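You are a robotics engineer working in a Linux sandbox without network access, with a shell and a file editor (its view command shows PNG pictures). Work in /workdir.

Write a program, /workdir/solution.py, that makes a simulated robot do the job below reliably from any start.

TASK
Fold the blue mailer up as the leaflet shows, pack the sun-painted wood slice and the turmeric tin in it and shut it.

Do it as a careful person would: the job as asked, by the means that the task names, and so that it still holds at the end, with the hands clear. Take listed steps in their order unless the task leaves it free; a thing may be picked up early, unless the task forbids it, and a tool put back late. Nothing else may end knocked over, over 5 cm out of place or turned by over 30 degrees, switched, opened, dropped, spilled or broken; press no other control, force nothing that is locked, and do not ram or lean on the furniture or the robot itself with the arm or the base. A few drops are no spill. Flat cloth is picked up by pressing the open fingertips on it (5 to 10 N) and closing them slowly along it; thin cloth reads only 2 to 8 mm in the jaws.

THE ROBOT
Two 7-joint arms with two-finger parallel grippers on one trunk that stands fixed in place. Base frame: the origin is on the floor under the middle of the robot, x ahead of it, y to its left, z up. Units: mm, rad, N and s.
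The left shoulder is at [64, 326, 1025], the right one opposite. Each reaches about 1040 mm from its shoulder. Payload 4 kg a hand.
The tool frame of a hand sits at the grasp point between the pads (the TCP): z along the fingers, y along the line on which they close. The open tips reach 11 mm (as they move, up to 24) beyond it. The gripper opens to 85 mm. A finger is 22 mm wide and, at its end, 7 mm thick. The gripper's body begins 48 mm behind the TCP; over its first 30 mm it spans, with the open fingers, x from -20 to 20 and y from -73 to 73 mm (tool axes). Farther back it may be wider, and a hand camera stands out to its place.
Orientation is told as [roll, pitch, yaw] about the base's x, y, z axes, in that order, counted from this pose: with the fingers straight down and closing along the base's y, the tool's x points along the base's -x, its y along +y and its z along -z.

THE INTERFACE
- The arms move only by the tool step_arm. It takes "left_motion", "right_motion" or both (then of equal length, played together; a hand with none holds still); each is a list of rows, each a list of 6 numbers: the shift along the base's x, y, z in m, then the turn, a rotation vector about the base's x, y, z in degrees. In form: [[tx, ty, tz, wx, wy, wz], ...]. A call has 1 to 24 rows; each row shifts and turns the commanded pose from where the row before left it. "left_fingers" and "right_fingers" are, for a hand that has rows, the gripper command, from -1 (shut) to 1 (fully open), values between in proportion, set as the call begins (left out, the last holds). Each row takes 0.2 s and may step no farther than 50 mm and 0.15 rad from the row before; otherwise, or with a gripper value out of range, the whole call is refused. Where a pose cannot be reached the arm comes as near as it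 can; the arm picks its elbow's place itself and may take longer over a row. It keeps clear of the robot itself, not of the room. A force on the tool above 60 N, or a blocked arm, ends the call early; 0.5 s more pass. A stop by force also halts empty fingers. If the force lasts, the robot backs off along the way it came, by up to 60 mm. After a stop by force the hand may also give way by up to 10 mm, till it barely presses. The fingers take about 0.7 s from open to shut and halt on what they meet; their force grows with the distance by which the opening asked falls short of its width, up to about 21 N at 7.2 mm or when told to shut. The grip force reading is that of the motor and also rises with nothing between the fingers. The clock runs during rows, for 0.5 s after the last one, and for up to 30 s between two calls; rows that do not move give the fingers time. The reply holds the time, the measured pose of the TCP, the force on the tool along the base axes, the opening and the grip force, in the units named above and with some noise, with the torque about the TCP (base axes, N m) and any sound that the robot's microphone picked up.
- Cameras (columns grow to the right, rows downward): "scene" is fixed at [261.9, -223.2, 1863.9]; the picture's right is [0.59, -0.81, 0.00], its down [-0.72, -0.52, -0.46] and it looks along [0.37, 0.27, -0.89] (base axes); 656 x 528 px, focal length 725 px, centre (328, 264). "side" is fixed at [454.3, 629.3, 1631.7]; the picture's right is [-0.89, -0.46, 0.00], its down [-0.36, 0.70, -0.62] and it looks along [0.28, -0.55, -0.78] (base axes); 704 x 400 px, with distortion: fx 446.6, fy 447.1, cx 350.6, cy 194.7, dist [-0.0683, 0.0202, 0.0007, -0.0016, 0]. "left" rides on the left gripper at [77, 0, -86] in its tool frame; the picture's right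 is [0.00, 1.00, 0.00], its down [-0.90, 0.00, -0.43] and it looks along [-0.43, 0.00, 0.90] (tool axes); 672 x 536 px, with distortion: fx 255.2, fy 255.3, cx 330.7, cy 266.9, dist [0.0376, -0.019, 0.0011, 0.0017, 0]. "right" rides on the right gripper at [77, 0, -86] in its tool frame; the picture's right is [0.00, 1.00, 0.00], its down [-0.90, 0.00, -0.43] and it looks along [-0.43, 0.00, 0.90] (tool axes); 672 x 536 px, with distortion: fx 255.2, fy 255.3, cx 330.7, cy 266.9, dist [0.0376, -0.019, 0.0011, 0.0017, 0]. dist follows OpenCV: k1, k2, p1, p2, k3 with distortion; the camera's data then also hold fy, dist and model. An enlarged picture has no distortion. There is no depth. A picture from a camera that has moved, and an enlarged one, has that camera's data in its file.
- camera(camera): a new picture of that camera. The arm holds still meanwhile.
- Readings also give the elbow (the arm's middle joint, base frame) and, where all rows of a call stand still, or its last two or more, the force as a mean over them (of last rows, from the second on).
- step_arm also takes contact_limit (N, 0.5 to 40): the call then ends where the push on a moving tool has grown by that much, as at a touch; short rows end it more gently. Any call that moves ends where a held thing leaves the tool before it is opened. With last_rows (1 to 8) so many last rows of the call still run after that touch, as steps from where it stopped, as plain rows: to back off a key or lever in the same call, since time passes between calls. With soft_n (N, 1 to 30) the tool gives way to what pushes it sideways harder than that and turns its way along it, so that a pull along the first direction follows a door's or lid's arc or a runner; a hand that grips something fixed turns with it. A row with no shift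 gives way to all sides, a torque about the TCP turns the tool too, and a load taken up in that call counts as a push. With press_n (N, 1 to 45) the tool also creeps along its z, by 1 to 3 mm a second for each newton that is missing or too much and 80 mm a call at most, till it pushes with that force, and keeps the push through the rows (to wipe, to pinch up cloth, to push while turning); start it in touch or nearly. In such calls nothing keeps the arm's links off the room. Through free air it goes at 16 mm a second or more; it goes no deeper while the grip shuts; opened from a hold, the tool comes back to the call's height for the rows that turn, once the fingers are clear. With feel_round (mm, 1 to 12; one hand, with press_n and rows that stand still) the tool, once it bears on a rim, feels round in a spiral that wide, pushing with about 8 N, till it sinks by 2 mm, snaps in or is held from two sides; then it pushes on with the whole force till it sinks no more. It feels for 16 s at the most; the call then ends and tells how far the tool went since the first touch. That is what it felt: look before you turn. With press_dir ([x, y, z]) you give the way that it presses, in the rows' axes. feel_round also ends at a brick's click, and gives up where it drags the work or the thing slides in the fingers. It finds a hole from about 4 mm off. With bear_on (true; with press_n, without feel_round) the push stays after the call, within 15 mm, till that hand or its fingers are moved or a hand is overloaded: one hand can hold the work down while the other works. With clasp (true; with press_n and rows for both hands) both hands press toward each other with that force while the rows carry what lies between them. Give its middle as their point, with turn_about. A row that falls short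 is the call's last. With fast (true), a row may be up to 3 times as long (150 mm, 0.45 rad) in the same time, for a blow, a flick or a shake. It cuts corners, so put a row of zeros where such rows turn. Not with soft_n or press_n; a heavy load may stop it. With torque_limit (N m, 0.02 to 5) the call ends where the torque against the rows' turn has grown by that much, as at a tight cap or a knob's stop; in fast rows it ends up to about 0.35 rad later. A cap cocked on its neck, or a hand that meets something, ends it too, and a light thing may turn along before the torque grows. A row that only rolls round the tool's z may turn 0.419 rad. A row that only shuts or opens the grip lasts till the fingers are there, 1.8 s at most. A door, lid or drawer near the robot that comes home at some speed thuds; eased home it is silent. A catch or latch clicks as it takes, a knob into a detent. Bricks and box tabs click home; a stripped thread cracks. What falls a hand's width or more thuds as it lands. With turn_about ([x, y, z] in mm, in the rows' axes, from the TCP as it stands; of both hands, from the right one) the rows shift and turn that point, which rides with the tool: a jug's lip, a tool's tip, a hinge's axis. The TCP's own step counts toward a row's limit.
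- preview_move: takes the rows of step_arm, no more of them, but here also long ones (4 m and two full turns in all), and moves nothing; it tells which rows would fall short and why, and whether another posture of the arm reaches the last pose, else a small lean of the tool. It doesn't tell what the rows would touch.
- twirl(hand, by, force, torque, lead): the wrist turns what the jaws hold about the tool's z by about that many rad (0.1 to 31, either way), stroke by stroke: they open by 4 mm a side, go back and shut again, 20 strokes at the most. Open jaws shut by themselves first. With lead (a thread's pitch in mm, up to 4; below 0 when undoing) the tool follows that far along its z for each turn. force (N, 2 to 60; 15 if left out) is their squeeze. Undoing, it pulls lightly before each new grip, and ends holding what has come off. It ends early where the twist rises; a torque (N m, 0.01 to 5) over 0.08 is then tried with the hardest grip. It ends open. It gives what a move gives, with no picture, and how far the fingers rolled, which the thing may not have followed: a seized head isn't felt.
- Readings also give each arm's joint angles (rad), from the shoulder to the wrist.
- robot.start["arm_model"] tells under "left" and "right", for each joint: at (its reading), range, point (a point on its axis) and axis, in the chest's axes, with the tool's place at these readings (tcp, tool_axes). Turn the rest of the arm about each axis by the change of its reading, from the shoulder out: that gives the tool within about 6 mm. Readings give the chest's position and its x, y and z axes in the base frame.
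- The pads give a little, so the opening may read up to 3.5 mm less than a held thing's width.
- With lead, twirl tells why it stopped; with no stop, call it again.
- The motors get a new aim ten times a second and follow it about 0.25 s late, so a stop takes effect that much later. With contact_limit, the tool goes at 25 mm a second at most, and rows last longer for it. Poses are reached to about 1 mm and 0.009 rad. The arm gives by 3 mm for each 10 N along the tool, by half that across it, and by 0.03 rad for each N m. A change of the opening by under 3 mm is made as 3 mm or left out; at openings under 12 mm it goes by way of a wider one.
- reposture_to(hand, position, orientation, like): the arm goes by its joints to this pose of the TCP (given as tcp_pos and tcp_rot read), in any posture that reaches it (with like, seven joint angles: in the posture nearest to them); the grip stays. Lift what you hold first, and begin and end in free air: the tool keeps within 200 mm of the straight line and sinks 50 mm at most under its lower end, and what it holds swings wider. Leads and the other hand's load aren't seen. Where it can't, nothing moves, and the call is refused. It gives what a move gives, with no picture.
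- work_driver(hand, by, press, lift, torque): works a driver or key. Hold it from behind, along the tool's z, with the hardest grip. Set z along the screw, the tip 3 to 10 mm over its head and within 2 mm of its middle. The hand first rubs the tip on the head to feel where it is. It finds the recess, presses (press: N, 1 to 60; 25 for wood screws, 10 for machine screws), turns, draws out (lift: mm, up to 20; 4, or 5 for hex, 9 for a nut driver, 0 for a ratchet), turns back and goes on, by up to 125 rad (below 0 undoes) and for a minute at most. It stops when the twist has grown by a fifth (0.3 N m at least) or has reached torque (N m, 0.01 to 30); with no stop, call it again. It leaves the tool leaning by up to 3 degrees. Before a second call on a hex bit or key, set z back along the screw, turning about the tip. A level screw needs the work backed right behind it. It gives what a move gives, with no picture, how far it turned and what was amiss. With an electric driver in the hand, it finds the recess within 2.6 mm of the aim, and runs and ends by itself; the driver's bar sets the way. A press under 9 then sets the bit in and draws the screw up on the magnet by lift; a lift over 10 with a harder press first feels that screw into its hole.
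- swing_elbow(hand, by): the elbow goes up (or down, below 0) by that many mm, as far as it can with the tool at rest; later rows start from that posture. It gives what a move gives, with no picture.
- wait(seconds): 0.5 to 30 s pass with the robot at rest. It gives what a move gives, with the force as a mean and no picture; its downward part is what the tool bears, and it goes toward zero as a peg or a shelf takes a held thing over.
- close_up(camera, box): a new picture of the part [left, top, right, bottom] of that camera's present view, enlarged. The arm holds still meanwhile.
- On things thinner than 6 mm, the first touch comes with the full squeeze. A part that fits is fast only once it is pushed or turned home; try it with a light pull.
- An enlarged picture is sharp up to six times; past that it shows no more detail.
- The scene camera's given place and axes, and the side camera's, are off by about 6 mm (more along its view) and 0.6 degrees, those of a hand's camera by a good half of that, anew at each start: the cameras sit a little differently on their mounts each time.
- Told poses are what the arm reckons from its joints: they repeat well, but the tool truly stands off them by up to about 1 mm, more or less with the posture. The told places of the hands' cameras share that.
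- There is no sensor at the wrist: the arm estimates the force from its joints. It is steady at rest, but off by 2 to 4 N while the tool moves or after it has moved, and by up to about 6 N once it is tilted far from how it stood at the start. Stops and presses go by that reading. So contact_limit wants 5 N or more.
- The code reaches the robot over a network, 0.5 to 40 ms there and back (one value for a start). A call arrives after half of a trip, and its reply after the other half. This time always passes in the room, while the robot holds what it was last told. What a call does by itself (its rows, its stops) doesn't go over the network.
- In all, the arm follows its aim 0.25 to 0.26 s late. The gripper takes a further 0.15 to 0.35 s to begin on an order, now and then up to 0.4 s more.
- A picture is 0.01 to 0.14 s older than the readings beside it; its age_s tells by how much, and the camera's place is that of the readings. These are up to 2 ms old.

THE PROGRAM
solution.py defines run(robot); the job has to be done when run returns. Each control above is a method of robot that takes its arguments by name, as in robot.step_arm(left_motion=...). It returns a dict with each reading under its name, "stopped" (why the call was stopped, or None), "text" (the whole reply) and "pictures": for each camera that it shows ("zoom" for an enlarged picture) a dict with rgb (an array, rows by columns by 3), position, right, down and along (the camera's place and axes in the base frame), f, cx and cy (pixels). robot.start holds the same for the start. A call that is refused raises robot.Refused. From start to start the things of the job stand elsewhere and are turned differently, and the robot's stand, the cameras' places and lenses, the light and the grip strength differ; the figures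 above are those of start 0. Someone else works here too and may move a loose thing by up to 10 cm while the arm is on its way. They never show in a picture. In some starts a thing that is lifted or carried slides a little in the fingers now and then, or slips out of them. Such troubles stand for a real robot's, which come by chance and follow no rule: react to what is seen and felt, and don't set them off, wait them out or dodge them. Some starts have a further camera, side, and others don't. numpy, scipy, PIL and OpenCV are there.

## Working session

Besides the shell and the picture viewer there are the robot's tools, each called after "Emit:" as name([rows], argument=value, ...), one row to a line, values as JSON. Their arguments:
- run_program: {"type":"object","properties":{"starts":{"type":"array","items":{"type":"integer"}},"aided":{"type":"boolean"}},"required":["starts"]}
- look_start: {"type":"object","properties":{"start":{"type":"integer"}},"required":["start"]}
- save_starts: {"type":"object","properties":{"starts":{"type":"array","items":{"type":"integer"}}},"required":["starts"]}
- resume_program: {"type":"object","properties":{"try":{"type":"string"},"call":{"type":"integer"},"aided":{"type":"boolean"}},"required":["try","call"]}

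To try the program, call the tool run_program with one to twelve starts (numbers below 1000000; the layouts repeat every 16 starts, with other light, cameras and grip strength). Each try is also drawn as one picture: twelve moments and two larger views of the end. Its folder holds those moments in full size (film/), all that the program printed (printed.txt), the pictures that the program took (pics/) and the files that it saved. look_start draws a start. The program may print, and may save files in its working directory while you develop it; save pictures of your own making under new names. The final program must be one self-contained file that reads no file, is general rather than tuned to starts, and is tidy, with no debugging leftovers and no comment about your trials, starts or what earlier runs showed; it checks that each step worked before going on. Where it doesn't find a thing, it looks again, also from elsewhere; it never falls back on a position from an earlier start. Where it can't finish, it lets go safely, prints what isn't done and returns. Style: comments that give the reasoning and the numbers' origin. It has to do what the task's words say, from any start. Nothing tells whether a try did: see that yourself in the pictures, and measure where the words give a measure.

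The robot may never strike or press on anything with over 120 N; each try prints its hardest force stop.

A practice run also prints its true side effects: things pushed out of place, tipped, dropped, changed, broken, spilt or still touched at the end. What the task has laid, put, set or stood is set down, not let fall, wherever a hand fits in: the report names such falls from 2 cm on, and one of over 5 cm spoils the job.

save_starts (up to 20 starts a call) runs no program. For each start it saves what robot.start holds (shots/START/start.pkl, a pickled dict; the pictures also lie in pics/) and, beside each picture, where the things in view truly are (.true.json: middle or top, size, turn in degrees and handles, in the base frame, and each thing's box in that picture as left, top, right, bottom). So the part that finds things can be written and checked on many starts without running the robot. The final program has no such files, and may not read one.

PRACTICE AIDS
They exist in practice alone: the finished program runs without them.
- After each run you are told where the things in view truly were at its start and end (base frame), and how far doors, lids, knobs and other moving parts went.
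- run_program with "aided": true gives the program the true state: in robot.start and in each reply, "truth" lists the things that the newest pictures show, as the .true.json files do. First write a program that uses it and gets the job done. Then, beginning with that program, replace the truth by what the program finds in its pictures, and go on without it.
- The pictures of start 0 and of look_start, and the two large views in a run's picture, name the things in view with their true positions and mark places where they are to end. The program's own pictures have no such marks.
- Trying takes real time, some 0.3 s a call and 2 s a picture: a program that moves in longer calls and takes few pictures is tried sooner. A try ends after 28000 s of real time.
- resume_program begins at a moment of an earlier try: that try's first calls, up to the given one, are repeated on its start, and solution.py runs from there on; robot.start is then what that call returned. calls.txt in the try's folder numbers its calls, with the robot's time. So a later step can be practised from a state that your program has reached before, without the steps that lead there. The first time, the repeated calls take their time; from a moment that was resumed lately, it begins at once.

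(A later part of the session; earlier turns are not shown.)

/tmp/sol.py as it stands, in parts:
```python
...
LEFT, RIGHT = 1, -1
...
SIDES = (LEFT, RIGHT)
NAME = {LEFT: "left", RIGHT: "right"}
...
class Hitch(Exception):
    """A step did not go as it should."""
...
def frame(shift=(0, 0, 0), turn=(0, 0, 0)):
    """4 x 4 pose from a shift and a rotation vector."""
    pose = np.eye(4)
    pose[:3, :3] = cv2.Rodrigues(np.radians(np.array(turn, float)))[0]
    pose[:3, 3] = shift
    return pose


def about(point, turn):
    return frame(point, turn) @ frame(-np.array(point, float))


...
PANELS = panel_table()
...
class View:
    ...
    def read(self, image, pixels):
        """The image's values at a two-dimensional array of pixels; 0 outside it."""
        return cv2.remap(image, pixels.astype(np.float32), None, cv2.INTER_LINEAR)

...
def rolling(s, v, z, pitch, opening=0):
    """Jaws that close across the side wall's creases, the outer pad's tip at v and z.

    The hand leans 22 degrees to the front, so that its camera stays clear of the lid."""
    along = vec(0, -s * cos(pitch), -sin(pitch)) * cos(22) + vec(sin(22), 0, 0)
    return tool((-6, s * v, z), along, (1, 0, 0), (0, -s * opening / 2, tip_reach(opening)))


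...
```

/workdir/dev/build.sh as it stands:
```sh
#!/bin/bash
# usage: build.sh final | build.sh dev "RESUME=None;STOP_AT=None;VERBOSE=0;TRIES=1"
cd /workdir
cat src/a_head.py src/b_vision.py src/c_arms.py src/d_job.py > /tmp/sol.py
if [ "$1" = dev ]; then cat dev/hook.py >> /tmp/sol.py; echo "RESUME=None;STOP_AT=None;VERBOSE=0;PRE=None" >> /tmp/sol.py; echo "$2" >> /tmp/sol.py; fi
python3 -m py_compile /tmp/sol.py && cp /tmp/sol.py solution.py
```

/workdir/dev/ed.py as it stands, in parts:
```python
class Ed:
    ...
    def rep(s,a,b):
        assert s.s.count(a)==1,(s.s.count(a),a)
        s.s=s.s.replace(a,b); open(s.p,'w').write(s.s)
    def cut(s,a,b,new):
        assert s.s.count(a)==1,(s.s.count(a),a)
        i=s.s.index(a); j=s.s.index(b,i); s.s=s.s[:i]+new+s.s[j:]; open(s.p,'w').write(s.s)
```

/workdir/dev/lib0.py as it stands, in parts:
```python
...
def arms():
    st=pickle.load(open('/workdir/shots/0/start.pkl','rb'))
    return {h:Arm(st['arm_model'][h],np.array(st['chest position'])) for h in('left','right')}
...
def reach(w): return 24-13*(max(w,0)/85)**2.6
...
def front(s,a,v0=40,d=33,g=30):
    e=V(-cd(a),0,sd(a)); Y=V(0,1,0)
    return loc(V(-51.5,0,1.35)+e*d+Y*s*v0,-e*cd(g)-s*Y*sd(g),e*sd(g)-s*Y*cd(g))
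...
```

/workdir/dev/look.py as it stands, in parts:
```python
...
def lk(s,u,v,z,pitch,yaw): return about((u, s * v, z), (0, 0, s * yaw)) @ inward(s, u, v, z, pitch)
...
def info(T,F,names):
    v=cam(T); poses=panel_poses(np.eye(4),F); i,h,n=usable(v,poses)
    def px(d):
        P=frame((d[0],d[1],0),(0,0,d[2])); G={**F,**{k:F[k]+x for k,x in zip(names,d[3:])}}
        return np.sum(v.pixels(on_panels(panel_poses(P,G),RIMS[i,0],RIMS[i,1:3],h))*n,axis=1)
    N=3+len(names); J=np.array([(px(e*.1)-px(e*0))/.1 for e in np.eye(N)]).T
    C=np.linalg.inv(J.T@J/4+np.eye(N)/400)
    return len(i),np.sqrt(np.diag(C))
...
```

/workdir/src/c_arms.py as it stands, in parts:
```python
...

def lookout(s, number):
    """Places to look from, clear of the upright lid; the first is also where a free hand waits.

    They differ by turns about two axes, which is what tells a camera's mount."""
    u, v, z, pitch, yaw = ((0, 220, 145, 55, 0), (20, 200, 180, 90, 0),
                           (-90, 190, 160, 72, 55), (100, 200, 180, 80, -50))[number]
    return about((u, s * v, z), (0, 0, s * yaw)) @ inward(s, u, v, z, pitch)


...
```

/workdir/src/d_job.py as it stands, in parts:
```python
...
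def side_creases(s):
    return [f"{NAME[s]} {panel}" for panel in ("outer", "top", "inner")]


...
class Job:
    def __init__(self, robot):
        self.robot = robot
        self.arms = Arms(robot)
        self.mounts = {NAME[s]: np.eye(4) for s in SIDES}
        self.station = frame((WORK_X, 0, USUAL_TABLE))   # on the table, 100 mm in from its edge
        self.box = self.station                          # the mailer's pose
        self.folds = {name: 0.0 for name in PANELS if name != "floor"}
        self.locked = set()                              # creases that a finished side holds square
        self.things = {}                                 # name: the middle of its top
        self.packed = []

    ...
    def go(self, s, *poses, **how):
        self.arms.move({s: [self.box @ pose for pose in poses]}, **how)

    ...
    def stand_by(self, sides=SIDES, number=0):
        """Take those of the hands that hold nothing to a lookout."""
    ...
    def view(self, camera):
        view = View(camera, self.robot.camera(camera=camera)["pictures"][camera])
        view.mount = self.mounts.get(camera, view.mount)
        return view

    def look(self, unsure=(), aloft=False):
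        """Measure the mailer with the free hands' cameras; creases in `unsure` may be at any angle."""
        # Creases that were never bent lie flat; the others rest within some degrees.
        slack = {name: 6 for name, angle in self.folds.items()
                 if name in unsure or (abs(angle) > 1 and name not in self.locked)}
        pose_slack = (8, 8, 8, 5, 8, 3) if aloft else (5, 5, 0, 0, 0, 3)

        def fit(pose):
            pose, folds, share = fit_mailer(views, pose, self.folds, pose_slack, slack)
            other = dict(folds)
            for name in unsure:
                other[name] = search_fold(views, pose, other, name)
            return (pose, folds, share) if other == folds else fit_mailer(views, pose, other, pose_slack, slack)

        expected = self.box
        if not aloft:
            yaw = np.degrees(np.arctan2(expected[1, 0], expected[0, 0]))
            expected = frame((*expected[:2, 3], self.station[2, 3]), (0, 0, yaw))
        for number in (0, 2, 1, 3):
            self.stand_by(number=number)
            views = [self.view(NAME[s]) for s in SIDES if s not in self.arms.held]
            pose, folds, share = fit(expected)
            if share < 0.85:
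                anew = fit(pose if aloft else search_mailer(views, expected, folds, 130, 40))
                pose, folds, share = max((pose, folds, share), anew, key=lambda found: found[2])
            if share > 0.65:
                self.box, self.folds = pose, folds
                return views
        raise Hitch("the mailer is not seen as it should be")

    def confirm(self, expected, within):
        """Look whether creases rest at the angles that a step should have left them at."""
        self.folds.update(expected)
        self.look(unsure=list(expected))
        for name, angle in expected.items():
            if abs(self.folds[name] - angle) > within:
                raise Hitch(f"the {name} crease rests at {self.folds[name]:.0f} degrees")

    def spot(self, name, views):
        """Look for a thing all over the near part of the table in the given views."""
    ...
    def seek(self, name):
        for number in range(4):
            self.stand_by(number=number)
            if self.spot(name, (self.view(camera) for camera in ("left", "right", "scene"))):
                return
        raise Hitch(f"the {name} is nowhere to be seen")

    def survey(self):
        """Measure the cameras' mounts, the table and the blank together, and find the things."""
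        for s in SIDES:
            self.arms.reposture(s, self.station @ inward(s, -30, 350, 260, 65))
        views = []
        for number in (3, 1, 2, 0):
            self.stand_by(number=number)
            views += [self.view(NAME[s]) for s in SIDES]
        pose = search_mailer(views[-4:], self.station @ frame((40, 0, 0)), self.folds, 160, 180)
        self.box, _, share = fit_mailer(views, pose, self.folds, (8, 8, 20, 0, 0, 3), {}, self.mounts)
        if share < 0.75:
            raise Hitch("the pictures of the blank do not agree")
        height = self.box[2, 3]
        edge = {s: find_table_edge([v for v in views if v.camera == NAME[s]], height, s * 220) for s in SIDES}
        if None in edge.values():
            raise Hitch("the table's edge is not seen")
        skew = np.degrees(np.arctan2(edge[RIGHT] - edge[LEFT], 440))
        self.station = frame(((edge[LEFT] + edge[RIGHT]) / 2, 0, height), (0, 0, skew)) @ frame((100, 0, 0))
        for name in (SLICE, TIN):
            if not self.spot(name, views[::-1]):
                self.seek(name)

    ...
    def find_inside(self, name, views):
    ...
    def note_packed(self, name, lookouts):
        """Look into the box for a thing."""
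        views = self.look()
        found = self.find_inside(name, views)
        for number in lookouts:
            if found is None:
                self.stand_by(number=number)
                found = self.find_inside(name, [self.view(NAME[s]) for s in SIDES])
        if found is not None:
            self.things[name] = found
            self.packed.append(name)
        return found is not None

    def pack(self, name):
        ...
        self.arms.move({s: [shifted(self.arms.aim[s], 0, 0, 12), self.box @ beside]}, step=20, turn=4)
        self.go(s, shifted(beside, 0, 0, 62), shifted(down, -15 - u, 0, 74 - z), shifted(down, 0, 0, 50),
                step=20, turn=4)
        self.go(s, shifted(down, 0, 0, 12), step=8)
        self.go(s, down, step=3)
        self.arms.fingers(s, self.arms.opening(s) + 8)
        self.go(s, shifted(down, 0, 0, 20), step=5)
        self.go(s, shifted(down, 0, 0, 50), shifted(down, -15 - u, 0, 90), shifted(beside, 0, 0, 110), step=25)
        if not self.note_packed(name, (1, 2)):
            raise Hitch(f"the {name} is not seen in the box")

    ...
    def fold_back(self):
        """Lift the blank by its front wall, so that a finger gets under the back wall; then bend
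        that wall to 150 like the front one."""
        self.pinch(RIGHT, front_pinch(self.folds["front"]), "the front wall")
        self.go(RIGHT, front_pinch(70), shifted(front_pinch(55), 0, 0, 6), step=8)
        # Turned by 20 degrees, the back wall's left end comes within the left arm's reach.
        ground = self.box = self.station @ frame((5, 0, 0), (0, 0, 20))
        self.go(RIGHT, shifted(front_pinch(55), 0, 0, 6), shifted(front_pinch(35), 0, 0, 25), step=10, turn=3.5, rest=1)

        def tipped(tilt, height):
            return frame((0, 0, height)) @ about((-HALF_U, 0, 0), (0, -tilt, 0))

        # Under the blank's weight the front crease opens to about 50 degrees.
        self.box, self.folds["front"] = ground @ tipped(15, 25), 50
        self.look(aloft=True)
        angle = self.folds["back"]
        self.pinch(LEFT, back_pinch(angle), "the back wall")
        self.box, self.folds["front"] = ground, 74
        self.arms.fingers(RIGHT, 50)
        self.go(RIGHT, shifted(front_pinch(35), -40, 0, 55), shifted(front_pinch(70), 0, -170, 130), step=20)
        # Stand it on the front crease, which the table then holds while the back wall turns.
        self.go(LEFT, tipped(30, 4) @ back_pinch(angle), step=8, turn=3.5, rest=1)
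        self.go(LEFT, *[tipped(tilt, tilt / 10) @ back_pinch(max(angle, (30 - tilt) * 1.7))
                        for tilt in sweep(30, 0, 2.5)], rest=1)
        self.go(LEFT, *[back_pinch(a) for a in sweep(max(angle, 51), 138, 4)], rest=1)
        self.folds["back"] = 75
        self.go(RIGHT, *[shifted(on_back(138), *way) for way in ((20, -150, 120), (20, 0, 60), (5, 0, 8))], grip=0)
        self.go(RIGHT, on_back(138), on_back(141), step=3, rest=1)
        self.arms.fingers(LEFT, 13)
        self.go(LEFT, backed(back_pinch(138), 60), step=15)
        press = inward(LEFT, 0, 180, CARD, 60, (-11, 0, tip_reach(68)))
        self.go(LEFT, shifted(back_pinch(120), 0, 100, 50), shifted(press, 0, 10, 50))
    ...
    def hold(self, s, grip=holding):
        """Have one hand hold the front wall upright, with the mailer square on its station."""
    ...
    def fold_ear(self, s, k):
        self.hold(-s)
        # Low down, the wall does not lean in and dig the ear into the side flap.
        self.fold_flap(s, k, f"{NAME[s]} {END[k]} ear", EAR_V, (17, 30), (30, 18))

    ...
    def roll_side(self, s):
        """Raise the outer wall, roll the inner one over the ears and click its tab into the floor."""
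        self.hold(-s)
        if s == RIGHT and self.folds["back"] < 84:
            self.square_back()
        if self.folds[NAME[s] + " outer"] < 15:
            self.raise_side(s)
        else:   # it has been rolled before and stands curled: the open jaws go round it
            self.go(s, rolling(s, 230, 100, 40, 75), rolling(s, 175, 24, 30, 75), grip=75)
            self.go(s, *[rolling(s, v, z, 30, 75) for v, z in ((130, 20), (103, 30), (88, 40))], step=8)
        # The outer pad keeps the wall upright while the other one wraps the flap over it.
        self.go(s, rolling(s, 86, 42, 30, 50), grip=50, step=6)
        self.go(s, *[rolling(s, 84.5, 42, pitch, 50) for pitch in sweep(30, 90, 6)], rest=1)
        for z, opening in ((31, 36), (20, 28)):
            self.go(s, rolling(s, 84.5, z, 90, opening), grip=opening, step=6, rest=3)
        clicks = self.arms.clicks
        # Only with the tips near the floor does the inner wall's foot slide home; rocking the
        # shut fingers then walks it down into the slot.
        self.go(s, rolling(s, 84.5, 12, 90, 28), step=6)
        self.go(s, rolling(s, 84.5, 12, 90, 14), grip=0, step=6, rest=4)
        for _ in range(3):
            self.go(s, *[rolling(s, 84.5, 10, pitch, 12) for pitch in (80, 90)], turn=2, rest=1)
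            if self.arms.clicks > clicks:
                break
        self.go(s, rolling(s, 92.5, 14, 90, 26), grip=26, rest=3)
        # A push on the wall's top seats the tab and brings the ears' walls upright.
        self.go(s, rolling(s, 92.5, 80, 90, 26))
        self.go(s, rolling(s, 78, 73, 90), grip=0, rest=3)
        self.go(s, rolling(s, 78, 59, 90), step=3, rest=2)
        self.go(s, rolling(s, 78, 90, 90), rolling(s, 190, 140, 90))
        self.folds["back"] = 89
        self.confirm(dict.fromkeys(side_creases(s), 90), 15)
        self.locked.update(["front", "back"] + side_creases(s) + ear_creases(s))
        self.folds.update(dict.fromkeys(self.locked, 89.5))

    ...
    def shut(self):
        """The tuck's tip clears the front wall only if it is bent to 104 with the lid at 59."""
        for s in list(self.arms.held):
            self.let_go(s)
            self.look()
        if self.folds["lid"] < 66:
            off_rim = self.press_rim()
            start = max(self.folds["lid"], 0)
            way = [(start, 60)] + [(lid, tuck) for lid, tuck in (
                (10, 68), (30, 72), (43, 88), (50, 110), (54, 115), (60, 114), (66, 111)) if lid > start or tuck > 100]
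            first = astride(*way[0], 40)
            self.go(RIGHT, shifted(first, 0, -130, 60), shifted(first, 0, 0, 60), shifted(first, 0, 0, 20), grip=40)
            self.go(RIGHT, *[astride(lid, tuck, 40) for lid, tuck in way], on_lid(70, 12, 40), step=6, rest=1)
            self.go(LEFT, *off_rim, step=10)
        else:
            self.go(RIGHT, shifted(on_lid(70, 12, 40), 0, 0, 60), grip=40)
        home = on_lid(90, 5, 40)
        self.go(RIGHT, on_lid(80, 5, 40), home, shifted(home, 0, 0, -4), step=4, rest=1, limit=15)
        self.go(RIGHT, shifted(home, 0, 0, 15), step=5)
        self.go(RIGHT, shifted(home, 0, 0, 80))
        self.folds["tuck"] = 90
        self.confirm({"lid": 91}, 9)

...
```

View /workdir/pics/m.png

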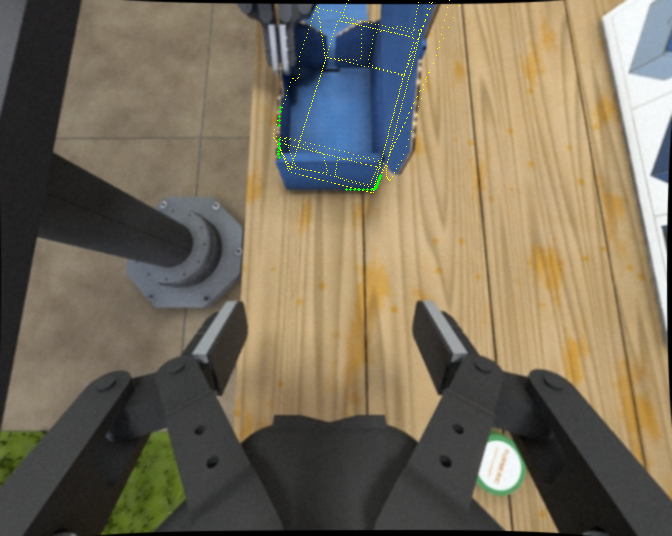

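```bash
cd /workdir && cat > /tmp/l2.py <<'E'
__name__='x'
exec(open('/workdir/dev/look.py').read())
FL={n:0. for n in PANELS if n!='floor'}
S={'flat':FL,'front':{**FL,'front':88},'walls':{**FL,'front':90,'back':87},'fe':{**FL,'front':90,'back':87,'left front ear':90},'fe50':{**FL,'front':90,'back':87,'left front ear':50},
'be':{**FL,'front':90,'back':87,'left front ear':90,'left back ear':90},'be50':{**FL,'front':90,'back':87,'left front ear':90,'left back ear':50}}
for L in [(0,220,145,55,0),(-60,190,230,48,20),(60,200,220,45,-15),(-50,210,200,48,15)]:
    T=lk(1,*L); print(L)
    for k,F in S.items(): print('   ',k,*info(T,F,['front','back','lid','left front ear','left back ear']))
E
python3 /tmp/l2.py
```

```text
(0, 220, 145, 55, 0)
    flat 233 [0.3 0.4 0.1 1.6 0.7 1.  3.1 2.9]
    front 208 [ 0.3  0.4  0.1 20.   0.8  1.1 20.   2.9]
    walls 96 [ 0.8  0.4  0.3 20.   0.9  1.5 20.   1.6]
    fe 117 [ 0.7  0.4  0.3  1.4  0.9  1.5 19.2  1.6]
    fe50 113 [ 0.7  0.4  0.3  1.4  0.9  1.5 19.9  1.6]
    be 128 [ 0.6  0.4  0.2  1.4  0.9  1.4 19.2 18. ]
    be50 118 [ 0.6  0.4  0.3  1.4  1.   1.7 19.2 20. ]
(-60, 190, 230, 48, 20)
    flat 261 [0.4 0.4 0.1 3.1 1.2 1.7 5.6 4.4]
    front 287 [ 0.3  0.4  0.1 20.   1.1  1.7 20.   4.3]
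    walls 261 [ 0.3  0.4  0.1 20.   0.7  0.9 20.   1.6]
    fe 266 [ 0.3  0.4  0.1  4.7  0.7  0.9 19.7  1.6]
    fe50 271 [ 0.3  0.4  0.1  1.8  0.7  0.9 19.6  1.6]
    be 284 [ 0.3  0.3  0.1  4.6  0.7  0.9 19.7 18.9]
    be50 273 [ 0.3  0.4  0.1  4.6  0.7  0.9 19.7 20. ]
(60, 200, 220, 45, -15)
    flat 256 [0.3 0.4 0.1 2.6 1.4 2.  4.4 4.4]
    front 303 [0.3 0.4 0.1 0.5 1.4 2.  1.4 4.4]
    walls 196 [ 0.3  0.5  0.1  0.5 20.  20.   1.4 20. ]
    fe 208 [ 0.3  0.5  0.1  0.6 20.  20.  18.6 20. ]
    fe50 197 [ 0.3  0.5  0.1  0.6 20.  20.  20.  20. ]
    be 219 [ 0.3  0.5  0.1  0.5  1.6 20.  18.6 19.4]
    be50 219 [ 0.3  0.5  0.1  0.5  1.5 20.  18.6 19.6]
(-50, 210, 200, 48, 15)
    flat 264 [0.3 0.4 0.1 2.6 1.  1.4 4.1 3.5]
    front 289 [ 0.3  0.4  0.1 20.   1.   1.4 20.   3.5]
    walls 241 [ 0.3  0.4  0.1 20.   0.6  0.9 20.   1.4]
    fe 252 [ 0.3  0.4  0.1  1.5  0.6  0.9 19.3  1.4]
    fe50 252 [ 0.3  0.4  0.1  1.4  0.6  0.9 19.6  1.4]
    be 269 [ 0.3  0.3  0.1  1.5  0.6  0.9 19.3 18.4]
    be50 256 [ 0.3  0.4  0.1  1.5  0.7  0.9 19.3 20. ]
```

```bash
cd /workdir && cat dev/ed.py; cat > /tmp/e.py <<'E'
exec(open('/workdir/dev/ed.py').read())
c=Ed('c')
c.cut('def lookout(s, number):','    return about((u, s * v, z)','''def lookout(s, number):
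    """Places to look from, clear of the upright lid; a free hand also waits there.

    The first two take in the whole mailer with its lid up, from behind and from in front.  The
    others are closer and differ by turns about two axes, which is what tells a camera's mount."""
    u, v, z, pitch, yaw = ((60, 200, 220, 45, -15), (-55, 200, 215, 48, 18), (0, 220, 145, 55, 0),
                           (-90, 190, 160, 72, 55), (20, 200, 180, 90, 0), (100, 200, 180, 80, -50))[number]
''')
E
python3 /tmp/e.py; grep -n -A12 "def lookout" src/c_arms.py
```

```text
class Ed:
    def __init__(s,f): s.p='/workdir/src/'+{'a':'a_head','b':'b_vision','c':'c_arms','d':'d_job'}[f]+'.py'; s.s=open(s.p).read()
    def rep(s,a,b):
        assert s.s.count(a)==1,(s.s.count(a),a)
        s.s=s.s.replace(a,b); open(s.p,'w').write(s.s)
    def cut(s,a,b,new):
        assert s.s.count(a)==1,(s.s.count(a),a)
        i=s.s.index(a); j=s.s.index(b,i); s.s=s.s[:i]+new+s.s[j:]; open(s.p,'w').write(s.s)
140:def lookout(s, number):
141-    """Places to look from, clear of the upright lid; a free hand also waits there.
142-
143-    The first two take in the whole mailer with its lid up, from behind and from in front.  The
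144-    others are closer and differ by turns about two axes, which is what tells a camera's mount."""
145-    u, v, z, pitch, yaw = ((60, 200, 220, 45, -15), (-55, 200, 215, 48, 18), (0, 220, 145, 55, 0),
146-                           (-90, 190, 160, 72, 55), (20, 200, 180, 90, 0), (100, 200, 180, 80, -50))[number]
147-    return about((u, s * v, z), (0, 0, s * yaw)) @ inward(s, u, v, z, pitch)
148-
149-
150-def wall_pinch(s, k, angle, v, height, slant):
151-    """Pads on both faces of the front or back wall, the tips at v and `height` from its crease.
152-
```

```bash
cd /workdir && cat > /tmp/e.py <<'E'
exec(open('/workdir/dev/ed.py').read())
d=Ed('d')
d.rep('''        for number in (0, 2, 1, 3):
            self.stand_by(number=number)
            views = [self.view(NAME[s]) for s in SIDES if s not in self.arms.held]
''','''        for numbers in ((0, 1), (2, 3), (5, 1)):
            views = self.views_from(numbers)
''')
d.rep('''    def look(self, unsure=(), aloft=False):''','''    def views_from(self, numbers):
        """The free hands' pictures from some lookouts."""
        views = []
        for number in numbers:
            self.stand_by(number=number)
            views += [self.view(NAME[s]) for s in SIDES if s not in self.arms.held]
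        return views

    def look(self, unsure=(), aloft=False):''')
d.rep('''        for number in range(4):
            self.stand_by(number=number)
            if self.spot(name, (self.view(camera) for camera in ("left", "right", "scene"))):
''','''        for number in (2, 3, 4, 5, 0, 1):
            if self.spot(name, self.views_from([number]) + [self.view("scene")]):
''')
d.rep('''        views = []
        for number in (3, 1, 2, 0):
            self.stand_by(number=number)
            views += [self.view(NAME[s]) for s in SIDES]
''','''        views = self.views_from((5, 4, 3, 2))
''')
d.rep('''        views = self.look()
        found = self.find_inside(name, views)
        for number in lookouts:
            if found is None:
                self.stand_by(number=number)
                found = self.find_inside(name, [self.view(NAME[s]) for s in SIDES])
''','''        found = self.find_inside(name, self.look())
        for number in lookouts:
            if found is None:
                found = self.find_inside(name, self.views_from([number]))
''')
d.rep('self.note_packed(name, (1, 2))','self.note_packed(name, (2, 3, 4))')
d.rep('''        # Turned by 20 degrees, the back wall's left end comes within the left arm's reach.
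        ground = self.box = self.station @ frame((5, 0, 0), (0, 0, 20))
''','''        # Turned by 26 degrees, the back wall's left end comes 35 mm within the left arm's reach.
        ground = self.box = self.station @ frame((5, 0, 0), (0, 0, 26))
''')
d.rep('''        # Stand it on the front crease, which the table then holds while the back wall turns.
''','''        # Stand it on the front crease, which the table then holds while the back wall turns.
        # Turned back to 20 degrees, the left wrist stays clear of its shoulder to the bend's end.
        self.box = self.station @ frame((5, 0, 0), (0, 0, 20))
''')
d.rep('''        clicks = self.arms.clicks
        # Only with''','''        # Only with''')
d.rep('''        self.hold(-s)
        if s == RIGHT and self.folds["back"] < 84:''','''        self.hold(-s)
        clicks = self.clicks_before.setdefault(s, self.arms.clicks)
        if s == RIGHT and self.folds["back"] < 84:''')
d.rep('''        self.things = {}  ''','''        self.clicks_before = {}                          # side: clicks heard before it was first rolled
        self.things = {}  ''')
d.cut('''        # A push on the wall's top seats''','''        self.folds["back"] = 89''','''        # A push on the wall's top seats the tab and brings the ears' walls upright.  The top is
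        # 64 mm high, so the arm's give makes the two aims about 15 and 22 N.
        self.go(s, rolling(s, 92.5, 80, 90, 26))
        self.go(s, rolling(s, 78, 73, 90), grip=0, rest=3)
        for z in (56, 52):
            self.go(s, rolling(s, 78, z, 90), step=3, rest=2)
            if self.arms.clicks > clicks:
                break
        self.go(s, rolling(s, 78, 90, 90), rolling(s, 190, 140, 90))
        if self.arms.clicks == clicks:
            self.folds.update(dict.fromkeys(side_creases(s), 80))
            raise Hitch(f"the {NAME[s]} side's tab does not click home")
''')
d.rep('''        self.folds["tuck"] = 90
        self.confirm({"lid": 91}, 9)''','''        self.confirm({"lid": 91, "tuck": 88}, 9)''')
E
python3 /tmp/e.py; grep -n "stand_by" src/d_job.py
```

```text
60:    def stand_by(self, sides=SIDES, number=0):
77:        self.stand_by([s])
113:            self.stand_by(number=number)
247:                self.stand_by([s])
```

```bash
cd /workdir && cat > /tmp/e.py <<'E'
exec(open('/workdir/dev/ed.py').read())
d=Ed('d')
d.cut('''        if self.arms.clicks == clicks:''','''        self.locked.update(''','''        self.folds["back"] = 89
        self.confirm(dict.fromkeys(side_creases(s), 90), 15)
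        if self.arms.clicks == clicks:
            raise Hitch(f"the {NAME[s]} side's tab does not click home")
''')
d.rep('''            self.go(s, rolling(s, 230, 100, 40, 75), rolling(s, 175, 24, 30, 75), grip=75)
            self.go(s, *[rolling(s, v, z, 30, 75) for v, z in ((130, 20), (103, 30), (88, 40))], step=8)
''','''            self.go(s, rolling(s, 240, 110, 45, 75), rolling(s, 232, 16, 35, 75), grip=75)
            self.go(s, *[rolling(s, v, z, 30, 75) for v, z in ((130, 20), (103, 30), (88, 40))], step=8)
''')
E
python3 /tmp/e.py; sed -n '/def roll_side/,/def fold_tuck/p' src/d_job.py; dev/build.sh dev "TRIES=3"
```

```text
    def roll_side(self, s):
        """Raise the outer wall, roll the inner one over the ears and click its tab into the floor."""
        self.hold(-s)
        clicks = self.clicks_before.setdefault(s, self.arms.clicks)
        if s == RIGHT and self.folds["back"] < 84:
            self.square_back()
        if self.folds[NAME[s] + " outer"] < 15:
            self.raise_side(s)
        else:   # it has been rolled before and stands curled: the open jaws go round it
            self.go(s, rolling(s, 240, 110, 45, 75), rolling(s, 232, 16, 35, 75), grip=75)
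            self.go(s, *[rolling(s, v, z, 30, 75) for v, z in ((130, 20), (103, 30), (88, 40))], step=8)
        # The outer pad keeps the wall upright while the other one wraps the flap over it.
        self.go(s, rolling(s, 86, 42, 30, 50), grip=50, step=6)
        self.go(s, *[rolling(s, 84.5, 42, pitch, 50) for pitch in sweep(30, 90, 6)], rest=1)
        for z, opening in ((31, 36), (20, 28)):
            self.go(s, rolling(s, 84.5, z, 90, opening), grip=opening, step=6, rest=3)
        # Only with the tips near the floor does the inner wall's foot slide home; rocking the
        # shut fingers then walks it down into the slot.
        self.go(s, rolling(s, 84.5, 12, 90, 28), step=6)
        self.go(s, rolling(s, 84.5, 12, 90, 14), grip=0, step=6, rest=4)
        for _ in range(3):
            self.go(s, *[rolling(s, 84.5, 10, pitch, 12) for pitch in (80, 90)], turn=2, rest=1)
            if self.arms.clicks > clicks:
                break
        self.go(s, rolling(s, 92.5, 14, 90, 26), grip=26, rest=3)
        # A push on the wall's top seats the tab and brings the ears' walls upright.  The top is
        # 64 mm high, so the arm's give makes the two aims about 15 and 22 N.
        self.go(s, rolling(s, 92.5, 80, 90, 26))
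        self.go(s, rolling(s, 78, 73, 90), grip=0, rest=3)
        for z in (56, 52):
            self.go(s, rolling(s, 78, z, 90), step=3, rest=2)
            if self.arms.clicks > clicks:
                break
        self.go(s, rolling(s, 78, 90, 90), rolling(s, 190, 140, 90))
        self.folds["back"] = 89
        self.confirm(dict.fromkeys(side_creases(s), 90), 15)
        if self.arms.clicks == clicks:
            raise Hitch(f"the {NAME[s]} side's tab does not click home")
        self.locked.update(["front", "back"] + side_creases(s) + ear_creases(s))
        self.folds.update(dict.fromkeys(self.locked, 89.5))

    def fold_tuck(self):
```

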